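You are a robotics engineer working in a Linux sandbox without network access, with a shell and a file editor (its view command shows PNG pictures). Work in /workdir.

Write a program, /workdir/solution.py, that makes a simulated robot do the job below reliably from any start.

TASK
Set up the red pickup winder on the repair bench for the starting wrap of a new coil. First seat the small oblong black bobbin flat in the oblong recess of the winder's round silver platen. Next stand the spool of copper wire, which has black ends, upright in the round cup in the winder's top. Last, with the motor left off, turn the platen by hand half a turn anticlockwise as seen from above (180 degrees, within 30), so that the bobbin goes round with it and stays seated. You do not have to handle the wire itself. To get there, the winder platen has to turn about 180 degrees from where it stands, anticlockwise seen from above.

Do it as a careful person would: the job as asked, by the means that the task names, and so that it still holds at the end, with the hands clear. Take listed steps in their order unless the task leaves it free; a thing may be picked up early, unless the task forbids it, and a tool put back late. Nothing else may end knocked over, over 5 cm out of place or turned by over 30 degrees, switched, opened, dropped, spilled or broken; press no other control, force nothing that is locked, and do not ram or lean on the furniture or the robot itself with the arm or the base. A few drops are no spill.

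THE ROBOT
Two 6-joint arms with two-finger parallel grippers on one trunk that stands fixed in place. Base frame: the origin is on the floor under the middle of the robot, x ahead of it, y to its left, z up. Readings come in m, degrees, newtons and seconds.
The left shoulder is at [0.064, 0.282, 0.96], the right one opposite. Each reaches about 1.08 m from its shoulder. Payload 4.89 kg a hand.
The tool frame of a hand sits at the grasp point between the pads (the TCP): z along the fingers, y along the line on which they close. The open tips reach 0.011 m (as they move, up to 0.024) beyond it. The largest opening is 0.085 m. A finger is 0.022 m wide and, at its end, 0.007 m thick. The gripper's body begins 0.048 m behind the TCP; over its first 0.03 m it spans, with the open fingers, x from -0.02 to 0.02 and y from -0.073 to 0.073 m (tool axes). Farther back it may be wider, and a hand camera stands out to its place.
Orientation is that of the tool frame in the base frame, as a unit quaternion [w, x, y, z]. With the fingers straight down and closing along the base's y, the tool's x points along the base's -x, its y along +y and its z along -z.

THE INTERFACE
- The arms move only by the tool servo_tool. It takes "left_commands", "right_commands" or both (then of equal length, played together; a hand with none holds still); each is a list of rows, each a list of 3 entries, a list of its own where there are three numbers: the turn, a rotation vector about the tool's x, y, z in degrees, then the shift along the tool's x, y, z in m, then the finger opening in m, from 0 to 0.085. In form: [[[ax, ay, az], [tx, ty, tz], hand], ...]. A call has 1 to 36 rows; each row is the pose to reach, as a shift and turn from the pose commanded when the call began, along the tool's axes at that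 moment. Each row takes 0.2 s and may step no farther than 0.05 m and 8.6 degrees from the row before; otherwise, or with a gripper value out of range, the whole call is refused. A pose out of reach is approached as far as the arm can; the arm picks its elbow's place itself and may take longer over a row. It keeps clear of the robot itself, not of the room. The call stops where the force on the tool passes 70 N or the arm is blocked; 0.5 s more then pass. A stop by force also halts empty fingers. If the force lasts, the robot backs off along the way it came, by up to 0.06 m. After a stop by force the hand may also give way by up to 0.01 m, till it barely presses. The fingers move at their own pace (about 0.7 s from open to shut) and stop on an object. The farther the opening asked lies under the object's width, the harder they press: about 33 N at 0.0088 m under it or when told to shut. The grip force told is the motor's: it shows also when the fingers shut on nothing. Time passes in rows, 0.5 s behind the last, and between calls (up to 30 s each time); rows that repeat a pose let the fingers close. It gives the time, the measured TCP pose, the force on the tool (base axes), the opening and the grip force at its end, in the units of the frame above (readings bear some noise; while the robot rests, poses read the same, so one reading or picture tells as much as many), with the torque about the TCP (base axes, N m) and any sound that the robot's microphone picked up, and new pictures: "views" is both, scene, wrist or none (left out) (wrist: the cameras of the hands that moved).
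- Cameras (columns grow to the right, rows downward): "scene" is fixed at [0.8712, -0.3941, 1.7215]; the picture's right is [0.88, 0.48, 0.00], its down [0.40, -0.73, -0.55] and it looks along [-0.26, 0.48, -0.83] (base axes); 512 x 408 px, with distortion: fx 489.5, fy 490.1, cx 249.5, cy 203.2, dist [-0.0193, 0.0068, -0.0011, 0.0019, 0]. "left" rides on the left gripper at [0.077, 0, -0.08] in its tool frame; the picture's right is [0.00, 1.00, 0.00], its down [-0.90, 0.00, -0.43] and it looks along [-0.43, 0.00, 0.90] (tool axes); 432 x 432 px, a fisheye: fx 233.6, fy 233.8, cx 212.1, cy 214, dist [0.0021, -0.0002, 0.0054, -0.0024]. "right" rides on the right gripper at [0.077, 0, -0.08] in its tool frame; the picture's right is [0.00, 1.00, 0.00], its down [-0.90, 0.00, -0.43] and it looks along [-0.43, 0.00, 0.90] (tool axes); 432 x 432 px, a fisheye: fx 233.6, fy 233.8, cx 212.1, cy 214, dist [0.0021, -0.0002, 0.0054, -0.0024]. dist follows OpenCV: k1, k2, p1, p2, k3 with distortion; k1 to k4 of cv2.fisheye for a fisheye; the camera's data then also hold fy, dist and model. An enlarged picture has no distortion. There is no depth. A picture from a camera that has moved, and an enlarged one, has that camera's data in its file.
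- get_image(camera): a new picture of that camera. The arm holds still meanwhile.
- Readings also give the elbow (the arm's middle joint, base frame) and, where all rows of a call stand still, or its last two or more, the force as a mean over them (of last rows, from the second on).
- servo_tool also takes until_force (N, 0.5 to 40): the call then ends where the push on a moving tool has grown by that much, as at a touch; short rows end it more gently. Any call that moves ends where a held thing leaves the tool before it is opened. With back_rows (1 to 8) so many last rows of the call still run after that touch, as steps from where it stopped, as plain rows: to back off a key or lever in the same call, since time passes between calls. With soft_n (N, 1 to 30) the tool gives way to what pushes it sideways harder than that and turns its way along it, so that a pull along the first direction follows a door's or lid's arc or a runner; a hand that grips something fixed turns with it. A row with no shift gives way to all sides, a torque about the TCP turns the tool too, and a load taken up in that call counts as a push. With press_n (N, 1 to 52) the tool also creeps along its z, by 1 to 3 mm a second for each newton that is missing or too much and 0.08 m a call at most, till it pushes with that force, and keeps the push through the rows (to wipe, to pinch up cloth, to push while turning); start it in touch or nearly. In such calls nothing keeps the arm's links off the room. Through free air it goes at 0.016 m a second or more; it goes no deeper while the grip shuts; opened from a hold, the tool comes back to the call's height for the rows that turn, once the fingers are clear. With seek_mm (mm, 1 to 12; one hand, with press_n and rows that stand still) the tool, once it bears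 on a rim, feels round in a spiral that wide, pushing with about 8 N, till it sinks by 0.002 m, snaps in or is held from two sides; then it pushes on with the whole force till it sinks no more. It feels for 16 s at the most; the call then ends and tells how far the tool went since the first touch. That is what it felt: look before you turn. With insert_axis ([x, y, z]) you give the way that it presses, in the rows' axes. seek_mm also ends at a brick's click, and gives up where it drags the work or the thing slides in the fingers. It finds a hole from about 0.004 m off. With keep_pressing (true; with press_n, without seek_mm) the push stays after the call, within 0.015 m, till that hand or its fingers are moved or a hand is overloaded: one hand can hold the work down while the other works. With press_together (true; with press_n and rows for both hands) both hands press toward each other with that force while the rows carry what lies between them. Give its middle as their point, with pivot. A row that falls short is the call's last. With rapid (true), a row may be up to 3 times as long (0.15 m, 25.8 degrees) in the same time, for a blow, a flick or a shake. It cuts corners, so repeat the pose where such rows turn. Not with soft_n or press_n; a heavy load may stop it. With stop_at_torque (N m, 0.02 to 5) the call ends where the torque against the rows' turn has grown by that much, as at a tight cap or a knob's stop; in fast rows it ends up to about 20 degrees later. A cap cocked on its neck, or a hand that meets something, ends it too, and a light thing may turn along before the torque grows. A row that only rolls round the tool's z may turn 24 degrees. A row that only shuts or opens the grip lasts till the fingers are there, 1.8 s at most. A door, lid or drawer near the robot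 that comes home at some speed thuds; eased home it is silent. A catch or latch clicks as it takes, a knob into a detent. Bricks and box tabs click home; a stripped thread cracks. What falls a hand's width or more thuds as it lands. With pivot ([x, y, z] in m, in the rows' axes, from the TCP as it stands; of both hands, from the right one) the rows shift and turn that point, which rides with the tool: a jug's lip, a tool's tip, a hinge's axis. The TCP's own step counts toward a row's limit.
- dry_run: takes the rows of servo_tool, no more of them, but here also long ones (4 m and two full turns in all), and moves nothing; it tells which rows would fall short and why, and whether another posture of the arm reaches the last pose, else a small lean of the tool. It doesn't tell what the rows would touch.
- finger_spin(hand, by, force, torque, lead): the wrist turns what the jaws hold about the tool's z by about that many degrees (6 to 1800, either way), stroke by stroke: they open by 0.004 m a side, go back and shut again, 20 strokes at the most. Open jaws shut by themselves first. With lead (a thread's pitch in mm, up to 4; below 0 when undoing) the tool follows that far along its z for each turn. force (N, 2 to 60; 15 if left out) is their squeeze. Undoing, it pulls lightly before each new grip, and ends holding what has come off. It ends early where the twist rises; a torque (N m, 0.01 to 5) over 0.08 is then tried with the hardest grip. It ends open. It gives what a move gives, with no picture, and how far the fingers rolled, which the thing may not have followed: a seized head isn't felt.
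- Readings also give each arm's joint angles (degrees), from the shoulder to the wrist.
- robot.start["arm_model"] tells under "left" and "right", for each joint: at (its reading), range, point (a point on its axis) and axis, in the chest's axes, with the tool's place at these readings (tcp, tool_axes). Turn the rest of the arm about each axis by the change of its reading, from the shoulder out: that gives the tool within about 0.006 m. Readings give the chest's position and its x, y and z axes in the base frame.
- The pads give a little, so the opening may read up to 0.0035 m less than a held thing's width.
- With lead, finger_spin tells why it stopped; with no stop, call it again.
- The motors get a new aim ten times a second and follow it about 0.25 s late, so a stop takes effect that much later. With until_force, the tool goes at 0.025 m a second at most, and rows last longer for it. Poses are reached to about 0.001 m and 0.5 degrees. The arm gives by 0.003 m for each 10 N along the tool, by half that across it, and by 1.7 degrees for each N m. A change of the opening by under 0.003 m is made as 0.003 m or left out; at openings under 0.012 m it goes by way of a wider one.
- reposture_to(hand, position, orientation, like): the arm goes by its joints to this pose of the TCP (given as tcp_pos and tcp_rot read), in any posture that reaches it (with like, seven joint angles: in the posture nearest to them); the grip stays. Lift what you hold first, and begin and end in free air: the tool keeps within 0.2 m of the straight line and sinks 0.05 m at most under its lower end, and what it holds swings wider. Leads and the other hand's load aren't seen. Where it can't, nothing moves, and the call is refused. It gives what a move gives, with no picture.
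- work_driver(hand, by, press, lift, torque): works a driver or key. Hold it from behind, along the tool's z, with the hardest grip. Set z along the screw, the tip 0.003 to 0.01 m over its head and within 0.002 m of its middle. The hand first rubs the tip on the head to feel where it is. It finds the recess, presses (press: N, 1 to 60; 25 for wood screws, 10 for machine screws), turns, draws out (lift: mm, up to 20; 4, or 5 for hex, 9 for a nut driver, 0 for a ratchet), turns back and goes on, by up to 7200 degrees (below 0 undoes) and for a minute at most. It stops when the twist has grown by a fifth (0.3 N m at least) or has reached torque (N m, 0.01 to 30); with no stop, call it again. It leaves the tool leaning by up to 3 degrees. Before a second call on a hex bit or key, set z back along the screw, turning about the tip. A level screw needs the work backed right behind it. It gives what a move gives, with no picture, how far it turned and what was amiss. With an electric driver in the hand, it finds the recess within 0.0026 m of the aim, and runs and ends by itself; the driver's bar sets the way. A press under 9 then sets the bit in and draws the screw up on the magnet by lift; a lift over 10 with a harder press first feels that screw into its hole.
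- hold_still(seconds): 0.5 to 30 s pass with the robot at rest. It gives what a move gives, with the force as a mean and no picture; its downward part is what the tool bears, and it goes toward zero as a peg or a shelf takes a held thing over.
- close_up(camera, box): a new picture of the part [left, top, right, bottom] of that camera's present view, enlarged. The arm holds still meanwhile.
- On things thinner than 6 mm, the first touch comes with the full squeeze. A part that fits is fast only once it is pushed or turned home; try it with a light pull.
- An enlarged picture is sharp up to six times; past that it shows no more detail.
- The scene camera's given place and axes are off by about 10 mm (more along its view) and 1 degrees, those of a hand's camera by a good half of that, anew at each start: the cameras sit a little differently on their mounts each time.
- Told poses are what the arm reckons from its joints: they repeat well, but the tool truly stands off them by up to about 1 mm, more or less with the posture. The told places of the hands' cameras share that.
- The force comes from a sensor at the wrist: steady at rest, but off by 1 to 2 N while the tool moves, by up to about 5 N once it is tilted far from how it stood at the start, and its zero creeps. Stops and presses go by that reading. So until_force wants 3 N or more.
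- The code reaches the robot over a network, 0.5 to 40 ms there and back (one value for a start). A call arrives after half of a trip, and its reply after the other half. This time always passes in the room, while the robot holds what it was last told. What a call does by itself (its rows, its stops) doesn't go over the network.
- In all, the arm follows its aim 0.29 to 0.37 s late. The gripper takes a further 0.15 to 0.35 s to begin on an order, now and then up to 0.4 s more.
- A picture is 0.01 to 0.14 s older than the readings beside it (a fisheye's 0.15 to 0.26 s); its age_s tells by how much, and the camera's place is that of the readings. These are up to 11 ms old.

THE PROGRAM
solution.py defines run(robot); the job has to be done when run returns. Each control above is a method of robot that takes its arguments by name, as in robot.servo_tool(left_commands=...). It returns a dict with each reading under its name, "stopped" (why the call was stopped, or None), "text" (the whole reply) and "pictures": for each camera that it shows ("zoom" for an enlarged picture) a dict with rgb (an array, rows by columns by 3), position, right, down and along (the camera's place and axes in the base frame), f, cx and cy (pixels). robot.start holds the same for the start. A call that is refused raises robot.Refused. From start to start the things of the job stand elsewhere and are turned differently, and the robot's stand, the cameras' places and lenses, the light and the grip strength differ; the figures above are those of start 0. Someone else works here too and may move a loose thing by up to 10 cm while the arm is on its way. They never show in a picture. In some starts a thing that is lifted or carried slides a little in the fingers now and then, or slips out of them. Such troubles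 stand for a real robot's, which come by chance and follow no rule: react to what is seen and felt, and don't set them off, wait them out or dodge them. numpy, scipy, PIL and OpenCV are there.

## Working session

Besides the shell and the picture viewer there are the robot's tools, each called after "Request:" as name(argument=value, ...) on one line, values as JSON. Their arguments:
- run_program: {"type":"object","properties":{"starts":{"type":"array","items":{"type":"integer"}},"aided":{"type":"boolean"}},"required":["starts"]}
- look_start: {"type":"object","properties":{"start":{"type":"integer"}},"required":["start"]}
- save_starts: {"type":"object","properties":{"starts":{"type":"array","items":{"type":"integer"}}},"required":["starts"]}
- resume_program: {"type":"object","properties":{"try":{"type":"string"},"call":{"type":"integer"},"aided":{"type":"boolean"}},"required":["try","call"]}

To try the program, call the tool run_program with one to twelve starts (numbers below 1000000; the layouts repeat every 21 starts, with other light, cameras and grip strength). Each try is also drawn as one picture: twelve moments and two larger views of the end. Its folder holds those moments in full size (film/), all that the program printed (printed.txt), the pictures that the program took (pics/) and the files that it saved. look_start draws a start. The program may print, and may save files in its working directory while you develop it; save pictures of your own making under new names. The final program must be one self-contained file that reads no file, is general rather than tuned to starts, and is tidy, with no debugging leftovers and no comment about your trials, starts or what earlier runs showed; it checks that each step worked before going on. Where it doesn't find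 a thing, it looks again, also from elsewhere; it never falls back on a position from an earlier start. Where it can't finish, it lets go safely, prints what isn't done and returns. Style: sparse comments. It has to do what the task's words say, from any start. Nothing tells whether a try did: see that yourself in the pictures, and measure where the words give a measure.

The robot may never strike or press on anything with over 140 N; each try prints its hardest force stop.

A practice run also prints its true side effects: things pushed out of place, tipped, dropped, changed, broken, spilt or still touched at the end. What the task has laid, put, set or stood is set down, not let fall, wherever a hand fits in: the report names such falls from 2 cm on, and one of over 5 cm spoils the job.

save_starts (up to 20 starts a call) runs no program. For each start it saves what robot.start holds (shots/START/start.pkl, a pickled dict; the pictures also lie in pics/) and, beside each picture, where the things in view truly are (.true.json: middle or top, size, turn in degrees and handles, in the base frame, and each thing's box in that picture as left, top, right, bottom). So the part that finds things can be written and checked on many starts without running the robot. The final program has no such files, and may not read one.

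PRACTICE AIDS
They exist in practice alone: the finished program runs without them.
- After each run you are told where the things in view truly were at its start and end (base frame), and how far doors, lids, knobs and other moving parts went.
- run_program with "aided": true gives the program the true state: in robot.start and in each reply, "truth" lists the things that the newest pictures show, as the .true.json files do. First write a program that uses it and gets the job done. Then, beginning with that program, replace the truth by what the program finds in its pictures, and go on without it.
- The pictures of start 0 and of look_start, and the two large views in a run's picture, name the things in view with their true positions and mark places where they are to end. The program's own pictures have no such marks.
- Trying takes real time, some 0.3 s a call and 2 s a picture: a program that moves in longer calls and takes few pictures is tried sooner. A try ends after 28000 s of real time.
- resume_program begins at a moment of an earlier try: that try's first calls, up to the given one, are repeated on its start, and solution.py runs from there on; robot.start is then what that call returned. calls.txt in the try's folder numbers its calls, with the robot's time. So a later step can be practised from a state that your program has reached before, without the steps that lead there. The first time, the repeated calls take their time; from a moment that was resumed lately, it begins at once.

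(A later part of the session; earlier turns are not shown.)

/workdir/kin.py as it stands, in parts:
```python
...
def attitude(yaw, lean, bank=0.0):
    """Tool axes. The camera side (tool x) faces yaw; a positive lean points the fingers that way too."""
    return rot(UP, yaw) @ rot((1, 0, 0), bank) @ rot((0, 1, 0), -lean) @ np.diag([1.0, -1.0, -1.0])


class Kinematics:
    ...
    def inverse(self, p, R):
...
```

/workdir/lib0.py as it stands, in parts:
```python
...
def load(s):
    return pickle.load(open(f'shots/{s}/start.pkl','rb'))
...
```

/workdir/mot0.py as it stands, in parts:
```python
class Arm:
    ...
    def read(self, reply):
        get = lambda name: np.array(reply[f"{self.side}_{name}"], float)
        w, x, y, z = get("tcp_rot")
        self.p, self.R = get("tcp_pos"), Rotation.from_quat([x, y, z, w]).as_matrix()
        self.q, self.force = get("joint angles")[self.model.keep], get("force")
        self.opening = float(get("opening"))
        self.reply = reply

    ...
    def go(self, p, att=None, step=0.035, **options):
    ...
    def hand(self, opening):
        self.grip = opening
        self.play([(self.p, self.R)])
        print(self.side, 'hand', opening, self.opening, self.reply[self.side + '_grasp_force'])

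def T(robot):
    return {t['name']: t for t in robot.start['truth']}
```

View /workdir/pics/a.png

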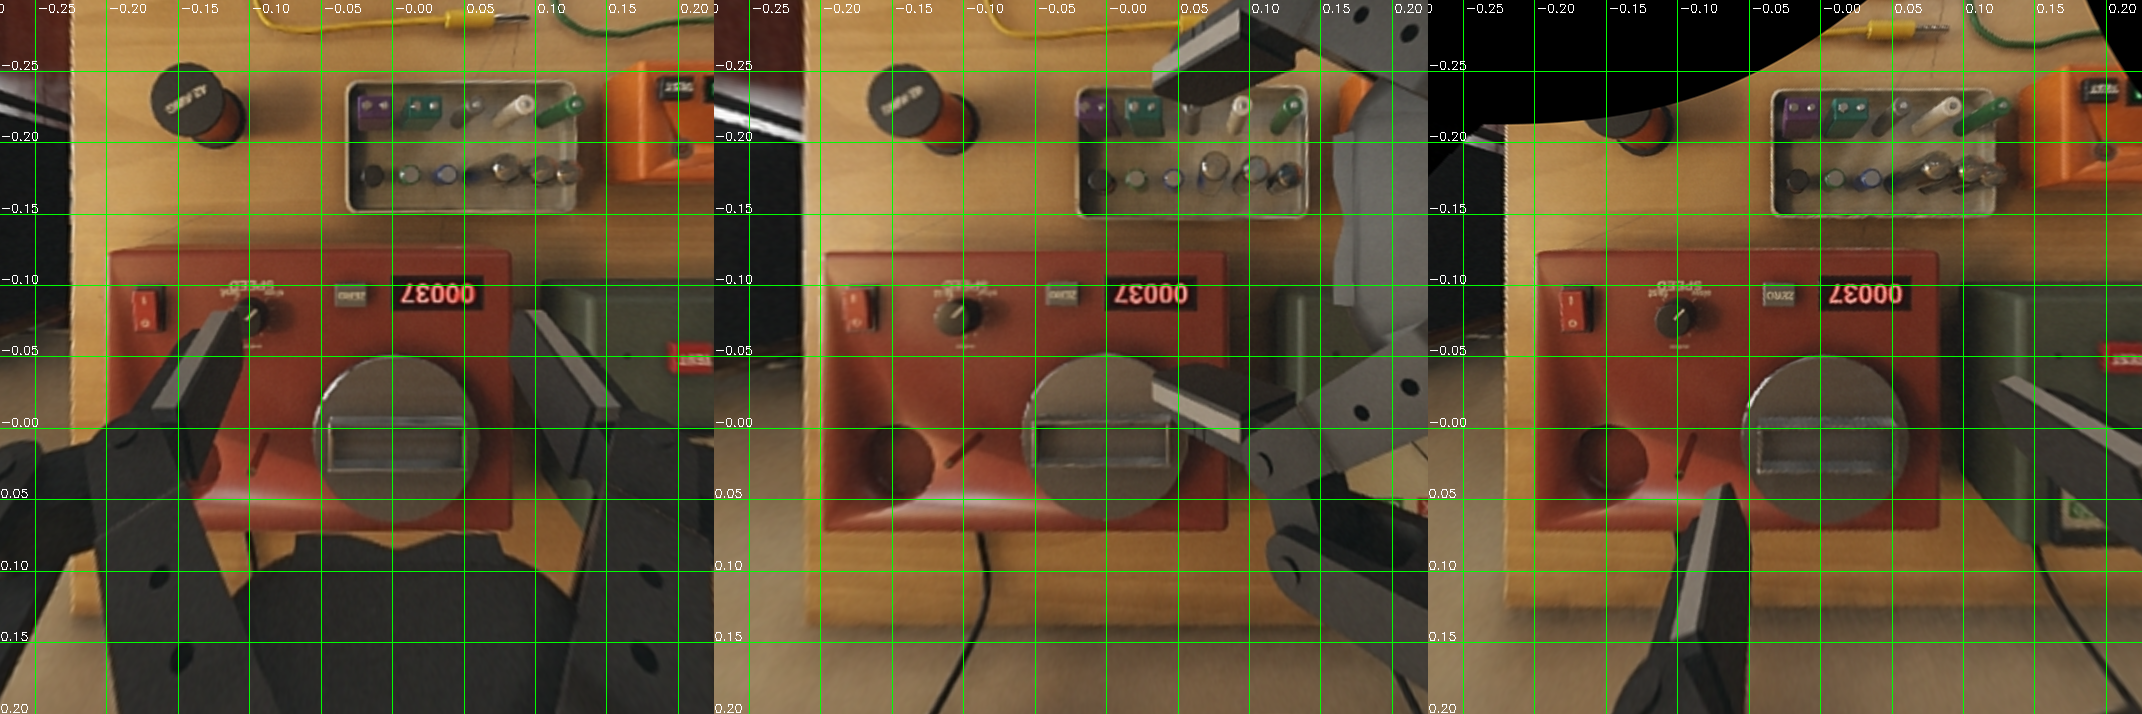

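```bash
cd /workdir; python3 -c "
from lib0 import *
from kin import *
d=load(0)
L=Kinematics(d,'left')
for P in [(0.975,-0.025),(0.975,-0.075),(0.925,-0.125),(0.975,-0.125)]:
  print(P)
  for lean in (35,40,45,50,55,60):
    out=[]
    for yaw in (-70,-60,-50,-40,-30,-20,-10,0):
      M=attitude(yaw,lean)
      q=L.inverse(np.array([P[0],P[1],0.935]),M)
      out.append('     ---' if q is None else '%3.0f/%4.0f'%(q[2],q[5]))
    print('  lean',lean,out)
"
```

```text
(0.975, -0.025)
  lean 35 ['     ---', '  6/ 138', ' 20/ 149', ' 25/ 159', ' 27/ 169', ' 26/ 178', ' 23/-172', ' 15/-162']
  lean 40 ['     ---', ' 21/ 139', ' 29/ 150', ' 33/ 160', ' 34/ 169', ' 34/ 179', ' 31/-172', ' 25/-163']
  lean 45 [' 16/ 129', ' 28/ 141', ' 35/ 151', ' 38/ 161', ' 40/ 170', ' 39/ 179', ' 36/-173', ' 31/-164']
  lean 50 [' 23/ 131', ' 33/ 143', ' 39/ 153', ' 42/ 162', ' 44/ 171', ' 43/ 179', ' 40/-173', ' 35/-165']
  lean 55 [' 27/ 133', ' 36/ 145', ' 42/ 155', ' 45/ 164', ' 46/ 172', ' 46/ 179', ' 43/-174', ' 38/-166']
  lean 60 [' 29/ 136', ' 37/ 148', ' 43/ 158', ' 47/ 166', ' 48/ 173', ' 47/ 179', ' 44/-175', ' 39/-168']
(0.975, -0.075)
  lean 35 ['     ---', '     ---', '     ---', '     ---', '     ---', '     ---', '     ---', '     ---']
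  lean 40 ['     ---', '     ---', ' 13/ 153', ' 19/ 163', ' 21/ 172', ' 19/-179', ' 12/-170', '     ---']
  lean 45 ['     ---', ' 13/ 144', ' 23/ 154', ' 28/ 164', ' 29/ 172', ' 27/-179', ' 23/-171', ' 11/-162']
  lean 50 ['     ---', ' 21/ 146', ' 29/ 156', ' 33/ 165', ' 34/ 173', ' 33/-179', ' 28/-171', ' 19/-163']
  lean 55 [' 11/ 137', ' 26/ 148', ' 33/ 158', ' 36/ 166', ' 37/ 174', ' 36/-179', ' 32/-172', ' 23/-164']
  lean 60 [' 15/ 140', ' 28/ 151', ' 34/ 160', ' 38/ 168', ' 39/ 174', ' 38/-179', ' 34/-173', ' 25/-166']
(0.925, -0.125)
  lean 35 ['     ---', ' 11/ 145', ' 20/ 155', ' 23/ 165', ' 24/ 175', ' 21/-176', ' 14/-166', '     ---']
  lean 40 [' 10/ 135', ' 23/ 146', ' 29/ 156', ' 32/ 166', ' 32/ 175', ' 30/-176', ' 25/-167', ' 15/-157']
  lean 45 [' 21/ 137', ' 30/ 148', ' 35/ 158', ' 37/ 167', ' 38/ 175', ' 36/-176', ' 31/-167', ' 23/-158']
  lean 50 [' 27/ 139', ' 35/ 150', ' 39/ 159', ' 42/ 168', ' 42/ 176', ' 40/-176', ' 35/-168', ' 28/-160']
  lean 55 [' 30/ 141', ' 38/ 152', ' 42/ 161', ' 44/ 169', ' 44/ 176', ' 42/-177', ' 38/-169', ' 30/-161']
  lean 60 [' 32/ 144', ' 39/ 155', ' 44/ 163', ' 46/ 170', ' 46/ 177', ' 44/-177', ' 39/-171', ' 32/-163']
(0.975, -0.125)
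  lean 35 ['     ---', '     ---', '     ---', '     ---', '     ---', '     ---', '     ---', '     ---']
  lean 40 ['     ---', '     ---', '     ---', '     ---', '     ---', '     ---', '     ---', '     ---']
  lean 45 ['     ---', '     ---', '     ---', '     ---', '  5/ 175', '     ---', '     ---', '     ---']
  lean 50 ['     ---', '     ---', ' 10/ 158', ' 17/ 167', ' 18/ 175', ' 14/-177', '     ---', '     ---']
  lean 55 ['     ---', '     ---', ' 18/ 160', ' 23/ 168', ' 24/ 175', ' 21/-177', ' 10/-170', '     ---']
  lean 60 ['     ---', '  8/ 154', ' 21/ 162', ' 26/ 169', ' 27/ 176', ' 24/-178', ' 15/-171', '     ---']
```

```bash
cd /workdir; cat > ex.py <<'E'
CORNER = np.array([-0.011, 0, 0.024])
def at(point, att, tip=CORNER):
    return np.array(point, float) - attitude(*att) @ tip
def tr(A, *names):
    for t in A.reply.get('truth', []):
        if t['name'] in names: print('     TRUTH', {k: v for k, v in t.items() if k in ('name', 'centre', 'yaw', 'tilt', 'now', 'foot_top_z')})
def run(robot):
    t = T(robot)
    L, R = Arm(robot, 'left'), Arm(robot, 'right')
    P = np.array(t['winder platen recess']['top']); C = np.array(t['winder spool cup']['top'])
    S = np.array(t['copper wire spool']['centre'])
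    R.go([0.36, -0.46, 1.25], (180, 0))
    att = (-45, 50)
    L.go([0.7, 0.05, 1.0], att)
    p0, R0 = L.p.copy(), L.R.copy()
    def raw(sh, n=3):
        L.read(robot.servo_tool(left_commands=[[[0, 0, 0], sh, 0.085]] * n))
        print(sh, ((R0.T @ (L.p - p0)) * 1000).round(1), Rotation.from_matrix(R0.T @ L.R).as_rotvec(degrees=True).round(2))
    for k in range(3): raw([0, 0, 0])
    for k in range(3): raw([0, 0.0005, 0])
    for k in range(3): raw([0, -0.0005, 0])
    for k in range(3):
        raw([0, 0.003, 0]); raw([0, -0.003, 0])
    for k in range(3):
        raw([0, 0.03, 0]); raw([0, -0.03, 0])
    tip = np.zeros(3)
    g = at([S[0], S[1], 0.866], att, tip)
    L.go(g + [0, 0, 0.08], views='wrist'); tr(L, 'copper wire spool')
    L.go(g + [0, 0, 0.04], views='wrist'); tr(L, 'copper wire spool')
    S = np.array([x for x in L.reply['truth'] if x['name'] == 'copper wire spool'][0]['centre'])
    g = at([S[0], S[1], 0.866], att, tip)
    L.go(g + [0, 0, 0.04], views='wrist'); tr(L, 'copper wire spool')
    L.go(g, step=0.005, until_force=4, views='wrist'); tr(L, 'copper wire spool')
    L.hand(0.0)
    L.go(g + [0, 0, 0.02], step=0.01, views='both'); tr(L, 'copper wire spool'); robot.close_up(camera='left', box=[90, 140, 340, 390])
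    L.go(g + [0, 0, 0.09], step=0.02)
    L.go(at(C + [0, 0, 0.09], att, tip), step=0.025, views='both'); tr(L, 'copper wire spool')
    L.go(at(C + [0, 0, 0.067], att, tip), step=0.01, views='both'); tr(L, 'copper wire spool'); robot.close_up(camera='left', box=[90, 140, 340, 390])
    L.go(at(C + [0, 0, 0.040], att, tip), step=0.001, until_force=5, views='both'); tr(L, 'copper wire spool')
    L.hand(0.070)
    L.go(at(C + [-0.01, 0, 0.10], att, tip), step=0.01, views='both'); tr(L, 'copper wire spool'); robot.close_up(camera='left', box=[90, 140, 340, 390])
E
cat kin.py mot0.py ex.py > solution.py
```

```text
(no output)
```

Request:
run_program(starts=[0], aided=true)

```text
start 0: the program ran to its end; ended at 65 s after 38 calls; force stops 0; side effects: none; picture: runs/008_start0/film.png
truly, at the start (base frame, m): pickup bobbin middle [0.41, -0.037, 0.829], turned -11.0 degrees; winder platen recess top [0.9, 0.125, 0.893], turned -90.0 degrees; copper wire spool middle [0.587, -0.089, 0.847], turned -65.0 degrees; winder spool cup top [0.925, -0.025, 0.865], turned -90.0 degrees; winder platen middle [0.9, 0.125, 0.89], turned to -0.0 degrees (shut 0.0, open 360.0); cable tester test button middle [0.658, 0.332, 0.868], slid to -0.0 (shut 0.0, open 0.002); rechargeable aa cell middle [0.671, 0.257, 0.848], turned -90.0 degrees; rechargeable aa cell middle [0.671, 0.221, 0.848], turned -90.0 degrees; cable tester middle [0.68, 0.37, 0.842], turned -90.0 degrees; el eighty-four valve middle [0.719, 0.228, 0.86], turned -90.0 degrees; green patch cable middle [0.562, 0.339, 0.823]; twelve ax seven valve middle [0.719, 0.257, 0.85], turned -90.0 degrees; six v six valve middle [0.719, 0.199, 0.865], turned -90.0 degrees; alkaline aa cell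 middle [0.671, 0.185, 0.848], turned -90.0 degrees; yellow patch cable first jack middle [0.585, 0.21, 0.827], turned -1.0 degrees; yellow patch cable second jack middle [0.54, 0.21, 0.827], turned -1.0 degrees
truly, at the end (base frame, m): pickup bobbin middle [0.41, -0.037, 0.829], turned -11.0 degrees; winder platen recess top [0.9, 0.125, 0.893], turned -90.0 degrees; copper wire spool middle [0.925, -0.026, 0.892], turned -65.0 degrees; winder platen middle [0.9, 0.125, 0.89], turned to -0.0 degrees (shut 0.0, open 360.0); pickup winder run switch middle [0.815, -0.045, 0.885], turned to -7.0 degrees (shut -7.0, open 7.0); pickup winder speed knob middle [0.82, 0.025, 0.888], turned to 0.0 degrees (shut 0.0, open 270.0); pickup winder middle [0.875, 0.065, 0.867], turned -90.0 degrees; pickup winder plug middle [1.088, 0.015, 0.95], turned -90.0 degrees; pickup winder cord middle [1.046, 0.012, 0.852]; pickup winder reset button middle [0.805, 0.095, 0.883], slid to -0.0 (shut 0.0, open 0.002); wah inductor middle [0.719, 0.112, 0.835], turned -90.0 degrees; two hundred twenty microfarad capacitor middle [0.719, 0.141, 0.837], turned -90.0 degrees; nine volt battery middle [0.671, 0.113, 0.846], turned -90.0 degrees; four hundred seventy microfarad capacitor middle [0.719, 0.17, 0.837], turned -90.0 degrees; six v six valve middle [0.719, 0.199, 0.865], turned -90.0 degrees; nine volt battery middle [0.671, 0.149, 0.846], turned -90.0 degrees
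truly, parts that move: winder platen turns from 0 (shut) to 360 (open) degrees: -0 at the start, -0 to -0 on the way, -0 at the end; cable tester test button slides from 0 (shut) to 2 (open) mm: -0 at the start, -0 to -0 on the way, -0 at the end; pickup winder reset button slides from 0 (shut) to 2 (open) mm: -0 at the start, -0 to -0 on the way, -0 at the end; pickup winder speed knob turns from 0 (shut) to 270 (open) degrees: 0 at the start, 0 to 0 on the way, 0 at the end; pickup winder run switch turns from -7 (shut) to 7 (open) degrees: -7 at the start, -7 to -7 on the way, -7 at the end
.6] [-0.14  0.02  0.05]
[0, -0.03, 0] [-0.1 -0.1  0.4] [0. 0. 0.]
left go [ 0.587 -0.089  0.946] [315.  50.   0.] -> [ 0.587  -0.0889  0.945 ] None [-0.1  3.3  2. ] 0.0852
     TRUTH {'name': 'copper wire spool', 'centre': [0.587, -0.089, 0.847], 'yaw': -65.0, 'tilt': 0, 'foot_top_z': [0.82, 0.874]}
left go [ 0.587 -0.089  0.906] [315.  50.   0.] -> [ 0.5872 -0.089   0.9062] None [-0.1  2.8  2.4] 0.0852
     TRUTH {'name': 'copper wire spool', 'centre': [0.587, -0.089, 0.847], 'yaw': -65.0, 'tilt': 0, 'foot_top_z': [0.82, 0.874]}
left go [ 0.587 -0.089  0.906] [315.  50.   0.] -> [ 0.5871 -0.089   0.9062] None [-0.2  2.9  2. ] 0.0852
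     TRUTH {'name': 'copper wire spool', 'centre': [0.587, -0.089, 0.847], 'yaw': -65.0, 'tilt': 0, 'foot_top_z': [0.82, 0.874]}
left go [ 0.587 -0.089  0.866] [315.  50.   0.] -> [ 0.5867 -0.0888  0.8662] None [-0.3  2.8  2.2] 0.0852
     TRUTH {'name': 'copper wire spool', 'centre': [0.587, -0.089, 0.847], 'yaw': -65.0, 'tilt': 0, 'foot_top_z': [0.82, 0.874]}
left hand 0.0 0.0536 32.6
left go [ 0.587 -0.089  0.886] [315.  50.   0.] -> [ 0.5875 -0.0898  0.8855] None [-0.5  3.  -0.7] 0.0536
     TRUTH {'name': 'copper wire spool', 'centre': [0.588, -0.09, 0.866], 'yaw': -65.0, 'tilt': 0, 'foot_top_z': [0.839, 0.893]}
left go [ 0.587 -0.089  0.956] [315.  50.   0.] -> [ 0.5868 -0.0882  0.9562] None [-0.5  3.3 -0.3] 0.0536
left go [ 0.925 -0.025  0.955] [315.  50.   0.] -> [ 0.9244 -0.0244  0.9551] None [-0.3  3.1  0.2] 0.0536
     TRUTH {'name': 'copper wire spool', 'centre': [0.925, -0.025, 0.936], 'yaw': -65.0, 'tilt': 0, 'foot_top_z': [0.909, 0.963]}
left go [ 0.925 -0.025  0.932] [315.  50.   0.] -> [ 0.9256 -0.0256  0.9326] None [-0.3  3.5  0.1] 0.0536
     TRUTH {'name': 'copper wire spool', 'centre': [0.925, -0.026, 0.913], 'yaw': -65.0, 'tilt': 1, 'foot_top_z': [0.886, 0.941]}
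left go [ 0.925 -0.025  0.905] [315.  50.   0.] -> [ 0.9253 -0.0247  0.9115] stopped in row 26 (left hand): the force on the tool changed by as much as was asked; the commanded pose now lies on the row's line, as far along as the tool got [-0.5  3.4  3.1] 0.0536
     TRUTH {'name': 'copper wire spool', 'centre': [0.925, -0.026, 0.892], 'yaw': -65.0, 'tilt': 0, 'foot_top_z': [0.865, 0.919]}
left hand 0.07 0.0704 0.0
left go [ 0.915 -0.025  0.965] [315.  50.   0.] -> [ 0.9151 -0.0255  0.9652] None [-0.4  3.5  1.8] 0.0704
     TRUTH {'name': 'copper wire spool', 'centre': [0.925, -0.026, 0.892], 'yaw': -65.0, 'tilt': 0, 'foot_top_z': [0.865, 0.919]}
```

```bash
cd /workdir; ls; cat kin.py; cat mot0.py; cat ex.py
```

```text
cal0.py
ex.py
geo.py
kin.py
lib0.py
mont.py
mot0.py
ov.py
pics
runs
shots
solution.py
start0
x3.npy
import numpy as np
from scipy.spatial.transform import Rotation

UP = np.array([0.0, 0.0, 1.0])


def unit(v):
    return np.asarray(v, float) / np.linalg.norm(v)


def rot(axis, degrees):
    x, y, z = axis
    k = np.array([[0, -z, y], [z, 0, -x], [-y, x, 0]], float)
    a = np.radians(degrees)
    return np.eye(3) + np.sin(a) * k + (1 - np.cos(a)) * k @ k


def wrap(degrees, period=360.0):
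    return (degrees + period / 2) % period - period / 2


def angle_about(axis, a, b):
    a, b = a - axis * (a @ axis), b - axis * (b @ axis)
    return np.degrees(np.arctan2(np.cross(a, b) @ axis, a @ b))


def attitude(yaw, lean, bank=0.0):
    """Tool axes. The camera side (tool x) faces yaw; a positive lean points the fingers that way too."""
    return rot(UP, yaw) @ rot((1, 0, 0), bank) @ rot((0, 1, 0), -lean) @ np.diag([1.0, -1.0, -1.0])


class Kinematics:
    def __init__(self, start, side):
        m = start["arm_model"][side]
        keep = [0, 1, 3, 4, 5, 6]
        chest, axes = np.array(start["chest position"]), np.array(start["chest axes"])
        self.keep = keep
        self.at = np.array(m["at"])[keep]
        self.range = np.array(m["range"])[keep]
        self.point = np.array(m["point"])[keep] @ axes + chest
        self.axis = np.array([unit(a) for a in np.array(m["axis"])[keep] @ axes])
        self.tcp = np.array(m["tcp"]) @ axes + chest
        self.tool = Rotation.from_matrix((np.array(m["tool_axes"]) @ axes).T).as_matrix()
        p, across = self.point, self.axis[1]
        flat = lambda v: np.linalg.norm(v - across * (v @ across))
        self.upper, self.fore = flat(p[2] - p[1]), flat(p[3] - p[2])
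        self.link = abs((p[5] - p[4]) @ self.axis[4])
        self.hand = (self.tcp - p[4]) @ self.tool[:, 2]
        self.offset = (p[4] - p[0]) @ across

    def forward(self, q):
        R, t, points, axes = np.eye(3), np.zeros(3), [], []
        for angle, p, a in zip(q - self.at, self.point, self.axis):
            points.append(R @ p + t)
            axes.append(R @ a)
            step = rot(a, angle)
            R, t = R @ step, R @ (p - step @ p) + t
        return R @ self.tcp + t, R @ self.tool, np.array(points), np.array(axes)

    def inverse(self, p, R):
        wrist = p - self.hand * R[:, 2] - self.point[0]
        radius = np.hypot(wrist[0], wrist[1])
        if radius < abs(self.offset) + 0.02:
            return None
        heading = np.arctan2(wrist[1], wrist[0]) - np.arcsin(self.offset / radius)
        ahead = np.array([np.cos(heading), np.sin(heading), 0])
        link = unit(np.cross(R[:, 2], np.cross(UP, ahead)))
        v = wrist - self.link * link
        c = ((v @ ahead) ** 2 + v[2] ** 2 - self.upper ** 2 - self.fore ** 2) / (2 * self.upper * self.fore)
        if abs(c) >= 1:
            return None
        elbow = np.arccos(c)
        lift = np.arctan2(v @ ahead, v[2]) - np.arctan2(self.fore * np.sin(elbow), self.upper + self.fore * c)
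        q = np.degrees([heading * self.axis[0, 2], lift, elbow,
                        lift + elbow + np.pi / 2 - np.arctan2(link @ ahead, link[2]), np.pi / 2, 0])
        q[3] = 100 + wrap(q[3] - 100)
        for joint, column in ((4, 2), (5, 0)):
            _, tool, _, axes = self.forward(q)
            q[joint] += angle_about(axes[joint], tool[:, column], R[:, column])
        return q

class Arm:
    def __init__(self, robot, side):
        self.robot, self.side = robot, side
        self.model = Kinematics(robot.start, side)
        self.read(robot.start)
        self.att = np.array([180.0, 0.0, 0.0])
        self.grip = 0.085

    def read(self, reply):
        get = lambda name: np.array(reply[f"{self.side}_{name}"], float)
        w, x, y, z = get("tcp_rot")
        self.p, self.R = get("tcp_pos"), Rotation.from_quat([x, y, z, w]).as_matrix()
        self.q, self.force = get("joint angles")[self.model.keep], get("force")
        self.opening = float(get("opening"))
        self.reply = reply

    def play(self, poses, **options):
        for i in range(0, len(poses), 36):
            p0, R0 = (self.p, self.R) if i == 0 else poses[i - 1]
            rows = [[Rotation.from_matrix(R0.T @ R).as_rotvec(degrees=True).tolist(),
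                     (R0.T @ (p - p0)).tolist(), self.grip] for p, R in poses[i:i + 36]]
            self.read(self.robot.servo_tool(**{f"{self.side}_commands": rows}, **options))
            if self.reply["stopped"]:
                return self.reply["stopped"]

    def line(self, p0, a0, p1, a1, step=0.035):
        n = int(max(np.linalg.norm(p1 - p0) / step, np.linalg.norm(a1 - a0) / 6, 0) + 1)
        return [(p0 + (p1 - p0) * s, attitude(*(a0 + (a1 - a0) * s))) for s in np.arange(1, n + 1) / n]

    def feasible(self, poses):
        last = self.q
        for p, R in poses:
            q = self.model.inverse(p, R)
            if q is None or np.abs(q - last).max() > 30 or (q < self.model.range[:, 0] + 2).any() or (q > self.model.range[:, 1] - 2).any():
                return False
            last = q
        return True

    def go(self, p, att=None, step=0.035, **options):
        p = np.array(p, float)
        att = self.att if att is None else np.array(list(att) + [0] * (3 - len(att)), float)
        turn = wrap(att[0] - self.att[0])
        for d in (turn, turn - 360 * np.sign(turn)):
            goal = np.array([self.att[0] + d, att[1], att[2]])
            poses = self.line(self.p, self.att, p, goal, step)
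            if self.feasible(poses):
                self.att = goal
                r = self.play(poses + poses[-1:] * 3, **options)
                print(self.side, 'go', p.round(4), goal, '->', self.p, r, self.force, self.opening)
                return r
        raise RuntimeError(f'no path {p} {att}')

    def hand(self, opening):
        self.grip = opening
        self.play([(self.p, self.R)])
        print(self.side, 'hand', opening, self.opening, self.reply[self.side + '_grasp_force'])

def T(robot):
    return {t['name']: t for t in robot.start['truth']}
CORNER = np.array([-0.011, 0, 0.024])
def at(point, att, tip=CORNER):
    return np.array(point, float) - attitude(*att) @ tip
def tr(A, *names):
    for t in A.reply.get('truth', []):
        if t['name'] in names: print('     TRUTH', {k: v for k, v in t.items() if k in ('name', 'centre', 'yaw', 'tilt', 'now', 'foot_top_z')})
def run(robot):
    t = T(robot)
    L, R = Arm(robot, 'left'), Arm(robot, 'right')
    P = np.array(t['winder platen recess']['top']); C = np.array(t['winder spool cup']['top'])
    S = np.array(t['copper wire spool']['centre'])
    R.go([0.36, -0.46, 1.25], (180, 0))
    att = (-45, 50)
    L.go([0.7, 0.05, 1.0], att)
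    p0, R0 = L.p.copy(), L.R.copy()
    def raw(sh, n=3):
        L.read(robot.servo_tool(left_commands=[[[0, 0, 0], sh, 0.085]] * n))
        print(sh, ((R0.T @ (L.p - p0)) * 1000).round(1), Rotation.from_matrix(R0.T @ L.R).as_rotvec(degrees=True).round(2))
    for k in range(3): raw([0, 0, 0])
    for k in range(3): raw([0, 0.0005, 0])
    for k in range(3): raw([0, -0.0005, 0])
    for k in range(3):
        raw([0, 0.003, 0]); raw([0, -0.003, 0])
    for k in range(3):
        raw([0, 0.03, 0]); raw([0, -0.03, 0])
    tip = np.zeros(3)
    g = at([S[0], S[1], 0.866], att, tip)
    L.go(g + [0, 0, 0.08], views='wrist'); tr(L, 'copper wire spool')
    L.go(g + [0, 0, 0.04], views='wrist'); tr(L, 'copper wire spool')
    S = np.array([x for x in L.reply['truth'] if x['name'] == 'copper wire spool'][0]['centre'])
    g = at([S[0], S[1], 0.866], att, tip)
    L.go(g + [0, 0, 0.04], views='wrist'); tr(L, 'copper wire spool')
    L.go(g, step=0.005, until_force=4, views='wrist'); tr(L, 'copper wire spool')
    L.hand(0.0)
    L.go(g + [0, 0, 0.02], step=0.01, views='both'); tr(L, 'copper wire spool'); robot.close_up(camera='left', box=[90, 140, 340, 390])
    L.go(g + [0, 0, 0.09], step=0.02)
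    L.go(at(C + [0, 0, 0.09], att, tip), step=0.025, views='both'); tr(L, 'copper wire spool')
    L.go(at(C + [0, 0, 0.067], att, tip), step=0.01, views='both'); tr(L, 'copper wire spool'); robot.close_up(camera='left', box=[90, 140, 340, 390])
    L.go(at(C + [0, 0, 0.040], att, tip), step=0.001, until_force=5, views='both'); tr(L, 'copper wire spool')
    L.hand(0.070)
    L.go(at(C + [-0.01, 0, 0.10], att, tip), step=0.01, views='both'); tr(L, 'copper wire spool'); robot.close_up(camera='left', box=[90, 140, 340, 390])
```

```bash
cd /workdir; cat lib0.py; cat ov.py; cat cal0.py; cat mont.py; cat runs/008*/printed.txt | head -100; ls runs/008*/pics
```

```text
import pickle, json, numpy as np, cv2
def load(s):
    return pickle.load(open(f'shots/{s}/start.pkl','rb'))
def truth(s):
    T={}
    for c in ('left','right','scene'):
        for t in json.load(open(f'shots/{s}/pics/000_{c}.true.json'))['things']:
            T[t['name']]=t
    return T
def ray(p,uv):
    uv=np.array(uv,float).reshape(-1,1,2)
    K=np.array([[p['f'],0,p['cx']],[0,p.get('fy',p['f']),p['cy']],[0,0,1]])
    m=p.get('model')
    if m=='fisheye': n=cv2.fisheye.undistortPoints(uv,K,np.array(p['dist'],float))
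    elif m: n=cv2.undistortPoints(uv,K,np.array(p['dist'],float))
    else: n=cv2.undistortPoints(uv,K,None)
    n=n.reshape(-1,2)
    d=n[:,:1]*np.array(p['right'])+n[:,1:]*np.array(p['down'])+np.array(p['along'])
    return d/np.linalg.norm(d,axis=1,keepdims=True)
def tri(os,ds):
    A=np.zeros((3,3));b=np.zeros(3)
    for o,d in zip(os,ds):
        M=np.eye(3)-np.outer(d,d);A+=M;b+=M@o
    x=np.linalg.solve(A,b)
    return x,[np.linalg.norm(np.cross(x-o,d)) for o,d in zip(os,ds)]
def plane(p,uv,z):
    d=ray(p,uv);o=np.array(p['position'])
    return o+d*((z-o[2])/d[:,2:3])
def loadpic(f):
    p=json.load(open(f.replace('.png','.json')))
    p['rgb']=cv2.imread(f)[:,:,::-1].copy()
    for k in ('position','right','down','along'): p[k]=np.array(p[k])
    return p
from lib0 import *
def proj(p,X):
    X=np.array(X,float).reshape(-1,3)-p['position']
    c=np.stack([X@p['right'],X@p['down'],X@p['along']],1)
    K=np.array([[p['f'],0,p['cx']],[0,p.get('fy',p['f']),p['cy']],[0,0,1]])
    m=p.get('model')
    if m=='fisheye': return cv2.fisheye.projectPoints(c[None],np.zeros(3),np.zeros(3),K,np.array(p['dist'],float))[0].reshape(-1,2)
    return cv2.projectPoints(c,np.zeros(3),np.zeros(3),K,np.array(p['dist'],float) if m else None)[0].reshape(-1,2)
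def draw(im,p,X,s,col=(0,255,0),closed=False):
    uv=(proj(p,X)+0.5)*s-0.5
    cv2.polylines(im,[np.round(uv*16).astype(np.int32)],closed,col,1,cv2.LINE_AA,4)
def big(p,s): return cv2.resize(p['rgb'][:,:,::-1],None,fx=s,fy=s,interpolation=cv2.INTER_CUBIC)
from ov import *
from scipy.optimize import least_squares
from scipy.spatial.transform import Rotation as Ro
import glob,sys,itertools
np.set_printoptions(precision=3,suppress=True,linewidth=200)
def frame(p): return np.stack([p['right'],p['down'],p['along']],1)
def fix(p,x):
    F=frame(p);q=dict(p);q['position']=p['position']+F@x[:3];G=F@Ro.from_rotvec(x[3:]).as_matrix()
    q['right'],q['down'],q['along']=G.T;return q
def ortho(p,c,half,res,z):
    n=int(2*half/res);g=(np.arange(n)-(n-1)/2)*res
    X,Y=np.meshgrid(c[0]+g,c[1]+g,indexing='ij')
    W=np.stack([X.ravel(),Y.ravel(),np.full(X.size,z)],1)
    uv=proj(p,W).reshape(n,n,2).astype(np.float32)
    return cv2.remap(p['rgb'],uv[...,0],uv[...,1],cv2.INTER_CUBIC),uv
def calib(pics,c,verbose=True):
    sift=cv2.SIFT_create(contrastThreshold=0.02)
    fs=[]
    for p in pics:
        im,uv=ortho(p,c,0.22,0.0007,0.86)
        g=cv2.cvtColor(im,cv2.COLOR_RGB2GRAY)
        m=((np.hypot(uv[...,0]-216,uv[...,1]-216)<200)&((uv[...,1]<245)|((abs(uv[...,0]-216)<60)&(uv[...,1]<350)))).astype(np.uint8)
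        g=cv2.createCLAHE(2.0,(4,4)).apply(g)
        k,d=sift.detectAndCompute(g,m)
        pt=np.array([a.pt for a in k],np.float32)
        px=cv2.remap(uv,pt[:,:1],pt[:,1:],cv2.INTER_LINEAR)[:,0]
        fs.append((pt,d,ray(p,px)@frame(p),np.array([a.angle for a in k])))
    M=[]
    for i,j in itertools.combinations(range(len(pics)),2):
        a,b=fs[i],fs[j]
        for m,n in cv2.BFMatcher().knnMatch(a[1],b[1],k=2):
            if m.distance<0.75*n.distance and np.linalg.norm(a[0][m.queryIdx]-b[0][m.trainIdx])<70:
                M.append((i,j,*a[2][m.queryIdx],*b[2][m.trainIdx]))
    M=np.array(M);I,J=M[:,0].astype(int),M[:,1].astype(int)
    F=np.array([frame(p) for p in pics]);O=np.array([p['position'] for p in pics])
    def res(x,prior=True):
        o=O+F@x[:3];G=F@Ro.from_rotvec(x[3:]).as_matrix()
        d1=np.einsum('nij,nj->ni',G[I],M[:,2:5]);d2=np.einsum('nij,nj->ni',G[J],M[:,5:8])
        b=o[J]-o[I];e=np.einsum('ni,ni->n',b,np.cross(d1,d2))
        s=np.sqrt(np.sum(np.cross(b,d1)**2,1)+np.sum(np.cross(b,d2)**2,1))
        return np.r_[e/s*233, x/[.006,.006,.006,.01,.01,.01]*0.3]
    x=np.zeros(6)
    for sc in (3,1,0.4): r=least_squares(res,x,loss='cauchy',f_scale=sc,x_scale=0.01);x=r.x
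    e=res(x)[:-6]
    cov=np.linalg.inv(r.jac.T@r.jac)*0.3**2
    if verbose: print(len(M),'inl',(abs(e)<1).sum(),'med',np.median(abs(e)).round(2),'t mm',x[:3]*1000,'rot',np.degrees(x[3:]),'sd',np.sqrt(np.diag(cov))*[1000,1000,1000,57,57,57])
    return x
if __name__=='__main__':
    fs=sorted(glob.glob('runs/006_start3/pics/*left.png'));print(fs)
    P=[loadpic(f) for f in fs];c=[0.75,0.08]
    x=calib(P[1:9],c);calib(P[1:6],c);calib([P[i] for i in (1,3,5)],c);calib([P[i] for i in (2,4,7,8)],c);calib([P[i] for i in (0,1,4,7)],c);calib(P,c)
    np.save('x3.npy',x)
    cv2.imwrite('pics/a.png',np.vstack([np.hstack([ortho(fix(p,x),c,0.22,0.001,0.88)[0][:,:,::-1] for p in P[k:k+4]]) for k in (1,5)]))
import sys,cv2,numpy as np,os
out=sys.argv[1];n=int(sys.argv[2]);h=int(sys.argv[3]);fs=sys.argv[4:]
ims=[]
for f in fs:
    i=cv2.imread(f);s=h/max(i.shape[:2]);i=cv2.resize(i,None,fx=s,fy=s,interpolation=cv2.INTER_CUBIC if s>1 else cv2.INTER_AREA)
    c=np.zeros((h,h,3),np.uint8);c[:i.shape[0],:i.shape[1]]=i[:h,:h]
    lab=f.replace('runs/','').replace('/pics','').replace('.png','').replace('start','s')
    cv2.putText(c,lab[-34:],(3,14),0,0.45,(0,255,255),1);ims.append(c)
while len(ims)%n: ims.append(np.zeros((h,h,3),np.uint8))
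cv2.imwrite(out,np.vstack([np.hstack(ims[i:i+n]) for i in range(0,len(ims),n)]))
right go [ 0.36 -0.46  1.25] [180.   0.   0.] -> [ 0.3598 -0.46    1.2498] None [ 0.3  0.1 -0.1] 0.0852
left go [0.7  0.05 1.  ] [315.  50.   0.] -> [0.6997 0.0508 0.9999] None [-0.9  3.3  2.4] 0.0852
[0, 0, 0] [ 0.  -0.1 -0.1] [0. 0. 0.]
[0, 0, 0] [ 0.  -0.1 -0.1] [0. 0. 0.]
[0, 0, 0] [-0.   0.  -0.2] [0. 0. 0.]
[0, 0.0005, 0] [ 0.  -0.1 -0.1] [0. 0. 0.]
[0, 0.0005, 0] [0.4 1.3 0.4] [0. 0. 0.]
[0, 0.0005, 0] [0.4 1.3 0.4] [0. 0. 0.]
[0, -0.0005, 0] [0.4 1.3 0.4] [0. 0. 0.]
[0, -0.0005, 0] [0.4 1.3 0.4] [0. 0. 0.]
[0, -0.0005, 0] [0.7 0.1 0.7] [0. 0. 0.]
[0, 0.003, 0] [ 0.1  3.1 -0.1] [-0.14  0.02  0.05]
[0, -0.003, 0] [0.5 0.6 0.7] [0. 0. 0.]
[0, 0.003, 0] [-0.   3.3  0.1] [-0.14  0.02  0.05]
[0, -0.003, 0] [0.5 0.4 0.8] [0. 0. 0.]
[0, 0.003, 0] [ 0.2  3.3 -0. ] [0. 0. 0.]
[0, -0.003, 0] [0. 0. 0.] [0. 0. 0.]
[0, 0.03, 0] [ 0.  30.3  0.2] [-0.14  0.02  0.05]
[0, -0.03, 0] [-0.1  0.1  0.3] [0. 0. 0.]
[0, 0.03, 0] [-0.2 30.3  0.2] [-0.14  0.02  0.05]
[0, -0.03, 0] [0.1 0.1 0.5] [0. 0. 0.]
[0, 0.03, 0] [ 0.4 30.4  0.6] [-0.14  0.02  0.05]
[0, -0.03, 0] [-0.1 -0.1  0.4] [0. 0. 0.]
left go [ 0.587 -0.089  0.946] [315.  50.   0.] -> [ 0.587  -0.0889  0.945 ] None [-0.1  3.3  2. ] 0.0852
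     TRUTH {'name': 'copper wire spool', 'centre': [0.587, -0.089, 0.847], 'yaw': -65.0, 'tilt': 0, 'foot_top_z': [0.82, 0.874]}
left go [ 0.587 -0.089  0.906] [315.  50.   0.] -> [ 0.5872 -0.089   0.9062] None [-0.1  2.8  2.4] 0.0852
     TRUTH {'name': 'copper wire spool', 'centre': [0.587, -0.089, 0.847], 'yaw': -65.0, 'tilt': 0, 'foot_top_z': [0.82, 0.874]}
left go [ 0.587 -0.089  0.906] [315.  50.   0.] -> [ 0.5871 -0.089   0.9062] None [-0.2  2.9  2. ] 0.0852
     TRUTH {'name': 'copper wire spool', 'centre': [0.587, -0.089, 0.847], 'yaw': -65.0, 'tilt': 0, 'foot_top_z': [0.82, 0.874]}
left go [ 0.587 -0.089  0.866] [315.  50.   0.] -> [ 0.5867 -0.0888  0.8662] None [-0.3  2.8  2.2] 0.0852
     TRUTH {'name': 'copper wire spool', 'centre': [0.587, -0.089, 0.847], 'yaw': -65.0, 'tilt': 0, 'foot_top_z': [0.82, 0.874]}
left hand 0.0 0.0536 32.6
left go [ 0.587 -0.089  0.886] [315.  50.   0.] -> [ 0.5875 -0.0898  0.8855] None [-0.5  3.  -0.7] 0.0536
     TRUTH {'name': 'copper wire spool', 'centre': [0.588, -0.09, 0.866], 'yaw': -65.0, 'tilt': 0, 'foot_top_z': [0.839, 0.893]}
left go [ 0.587 -0.089  0.956] [315.  50.   0.] -> [ 0.5868 -0.0882  0.9562] None [-0.5  3.3 -0.3] 0.0536
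left go [ 0.925 -0.025  0.955] [315.  50.   0.] -> [ 0.9244 -0.0244  0.9551] None [-0.3  3.1  0.2] 0.0536
     TRUTH {'name': 'copper wire spool', 'centre': [0.925, -0.025, 0.936], 'yaw': -65.0, 'tilt': 0, 'foot_top_z': [0.909, 0.963]}
left go [ 0.925 -0.025  0.932] [315.  50.   0.] -> [ 0.9256 -0.0256  0.9326] None [-0.3  3.5  0.1] 0.0536
     TRUTH {'name': 'copper wire spool', 'centre': [0.925, -0.026, 0.913], 'yaw': -65.0, 'tilt': 1, 'foot_top_z': [0.886, 0.941]}
left go [ 0.925 -0.025  0.905] [315.  50.   0.] -> [ 0.9253 -0.0247  0.9115] stopped in row 26 (left hand): the force on the tool changed by as much as was asked; the commanded pose now lies on the row's line, as far along as the tool got [-0.5  3.4  3.1] 0.0536
     TRUTH {'name': 'copper wire spool', 'centre': [0.925, -0.026, 0.892], 'yaw': -65.0, 'tilt': 0, 'foot_top_z': [0.865, 0.919]}
left hand 0.07 0.0704 0.0
left go [ 0.915 -0.025  0.965] [315.  50.   0.] -> [ 0.9151 -0.0255  0.9652] None [-0.4  3.5  1.8] 0.0704
     TRUTH {'name': 'copper wire spool', 'centre': [0.925, -0.026, 0.892], 'yaw': -65.0, 'tilt': 0, 'foot_top_z': [0.865, 0.919]}
000_left.json
000_left.png
000_right.json
000_right.png
000_scene.json
000_scene.png
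029_left.json
029_left.png
030_left.json
030_left.png
032_left.json
032_left.png
033_left.json
033_left.png
036_left.json
036_left.png
036_scene.json
036_scene.png
037_zoom.json
037_zoom.png
039_left.json
039_left.png
039_scene.json
039_scene.png
040_left.json
040_left.png
040_scene.json
040_scene.png
041_zoom.json
041_zoom.png
042_left.json
042_left.png
042_scene.json
042_scene.png
044_left.json
044_left.png
044_scene.json
044_scene.png
045_zoom.json
045_zoom.png
```

```bash
cd /workdir; d=$(ls -d runs/008*)/pics; python3 mont.py pics/a.png 4 432 $d/029_left.png $d/030_left.png $d/033_left.png $d/036_left.png $d/037_zoom.png $d/039_left.png $d/040_left.png $d/041_zoom.png $d/042_left.png $d/044_left.png $d/045_zoom.png $d/044_scene.png; ls runs/007*/pics runs/006*/pics | grep png
```

```text
000_left.png
000_right.png
000_scene.png
002_left.png
004_left.png
005_left.png
007_left.png
008_left.png
010_left.png
011_zoom.png
012_left.png
013_zoom.png
014_left.png
016_zoom.png
017_left.png
019_zoom.png
020_left.png
021_zoom.png
000_left.png
000_right.png
000_scene.png
004_left.png
004_scene.png
005_zoom.png
006_left.png
008_left.png
008_scene.png
009_zoom.png
014_left.png
014_scene.png
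015_zoom.png
016_left.png
016_scene.png
018_left.png
018_scene.png
019_zoom.png
025_right.png
025_scene.png
026_right.png
028_right.png
028_scene.png
029_zoom.png
031_right.png
031_scene.png
032_right.png
032_scene.png
033_right.png
033_scene.png
035_right.png
035_scene.png
040_left.png
040_scene.png
042_left.png
042_scene.png
043_left.png
043_scene.png
045_left.png
045_scene.png
047_left.png
047_scene.png
048_left.png
048_scene.png
050_left.png
050_scene.png
```

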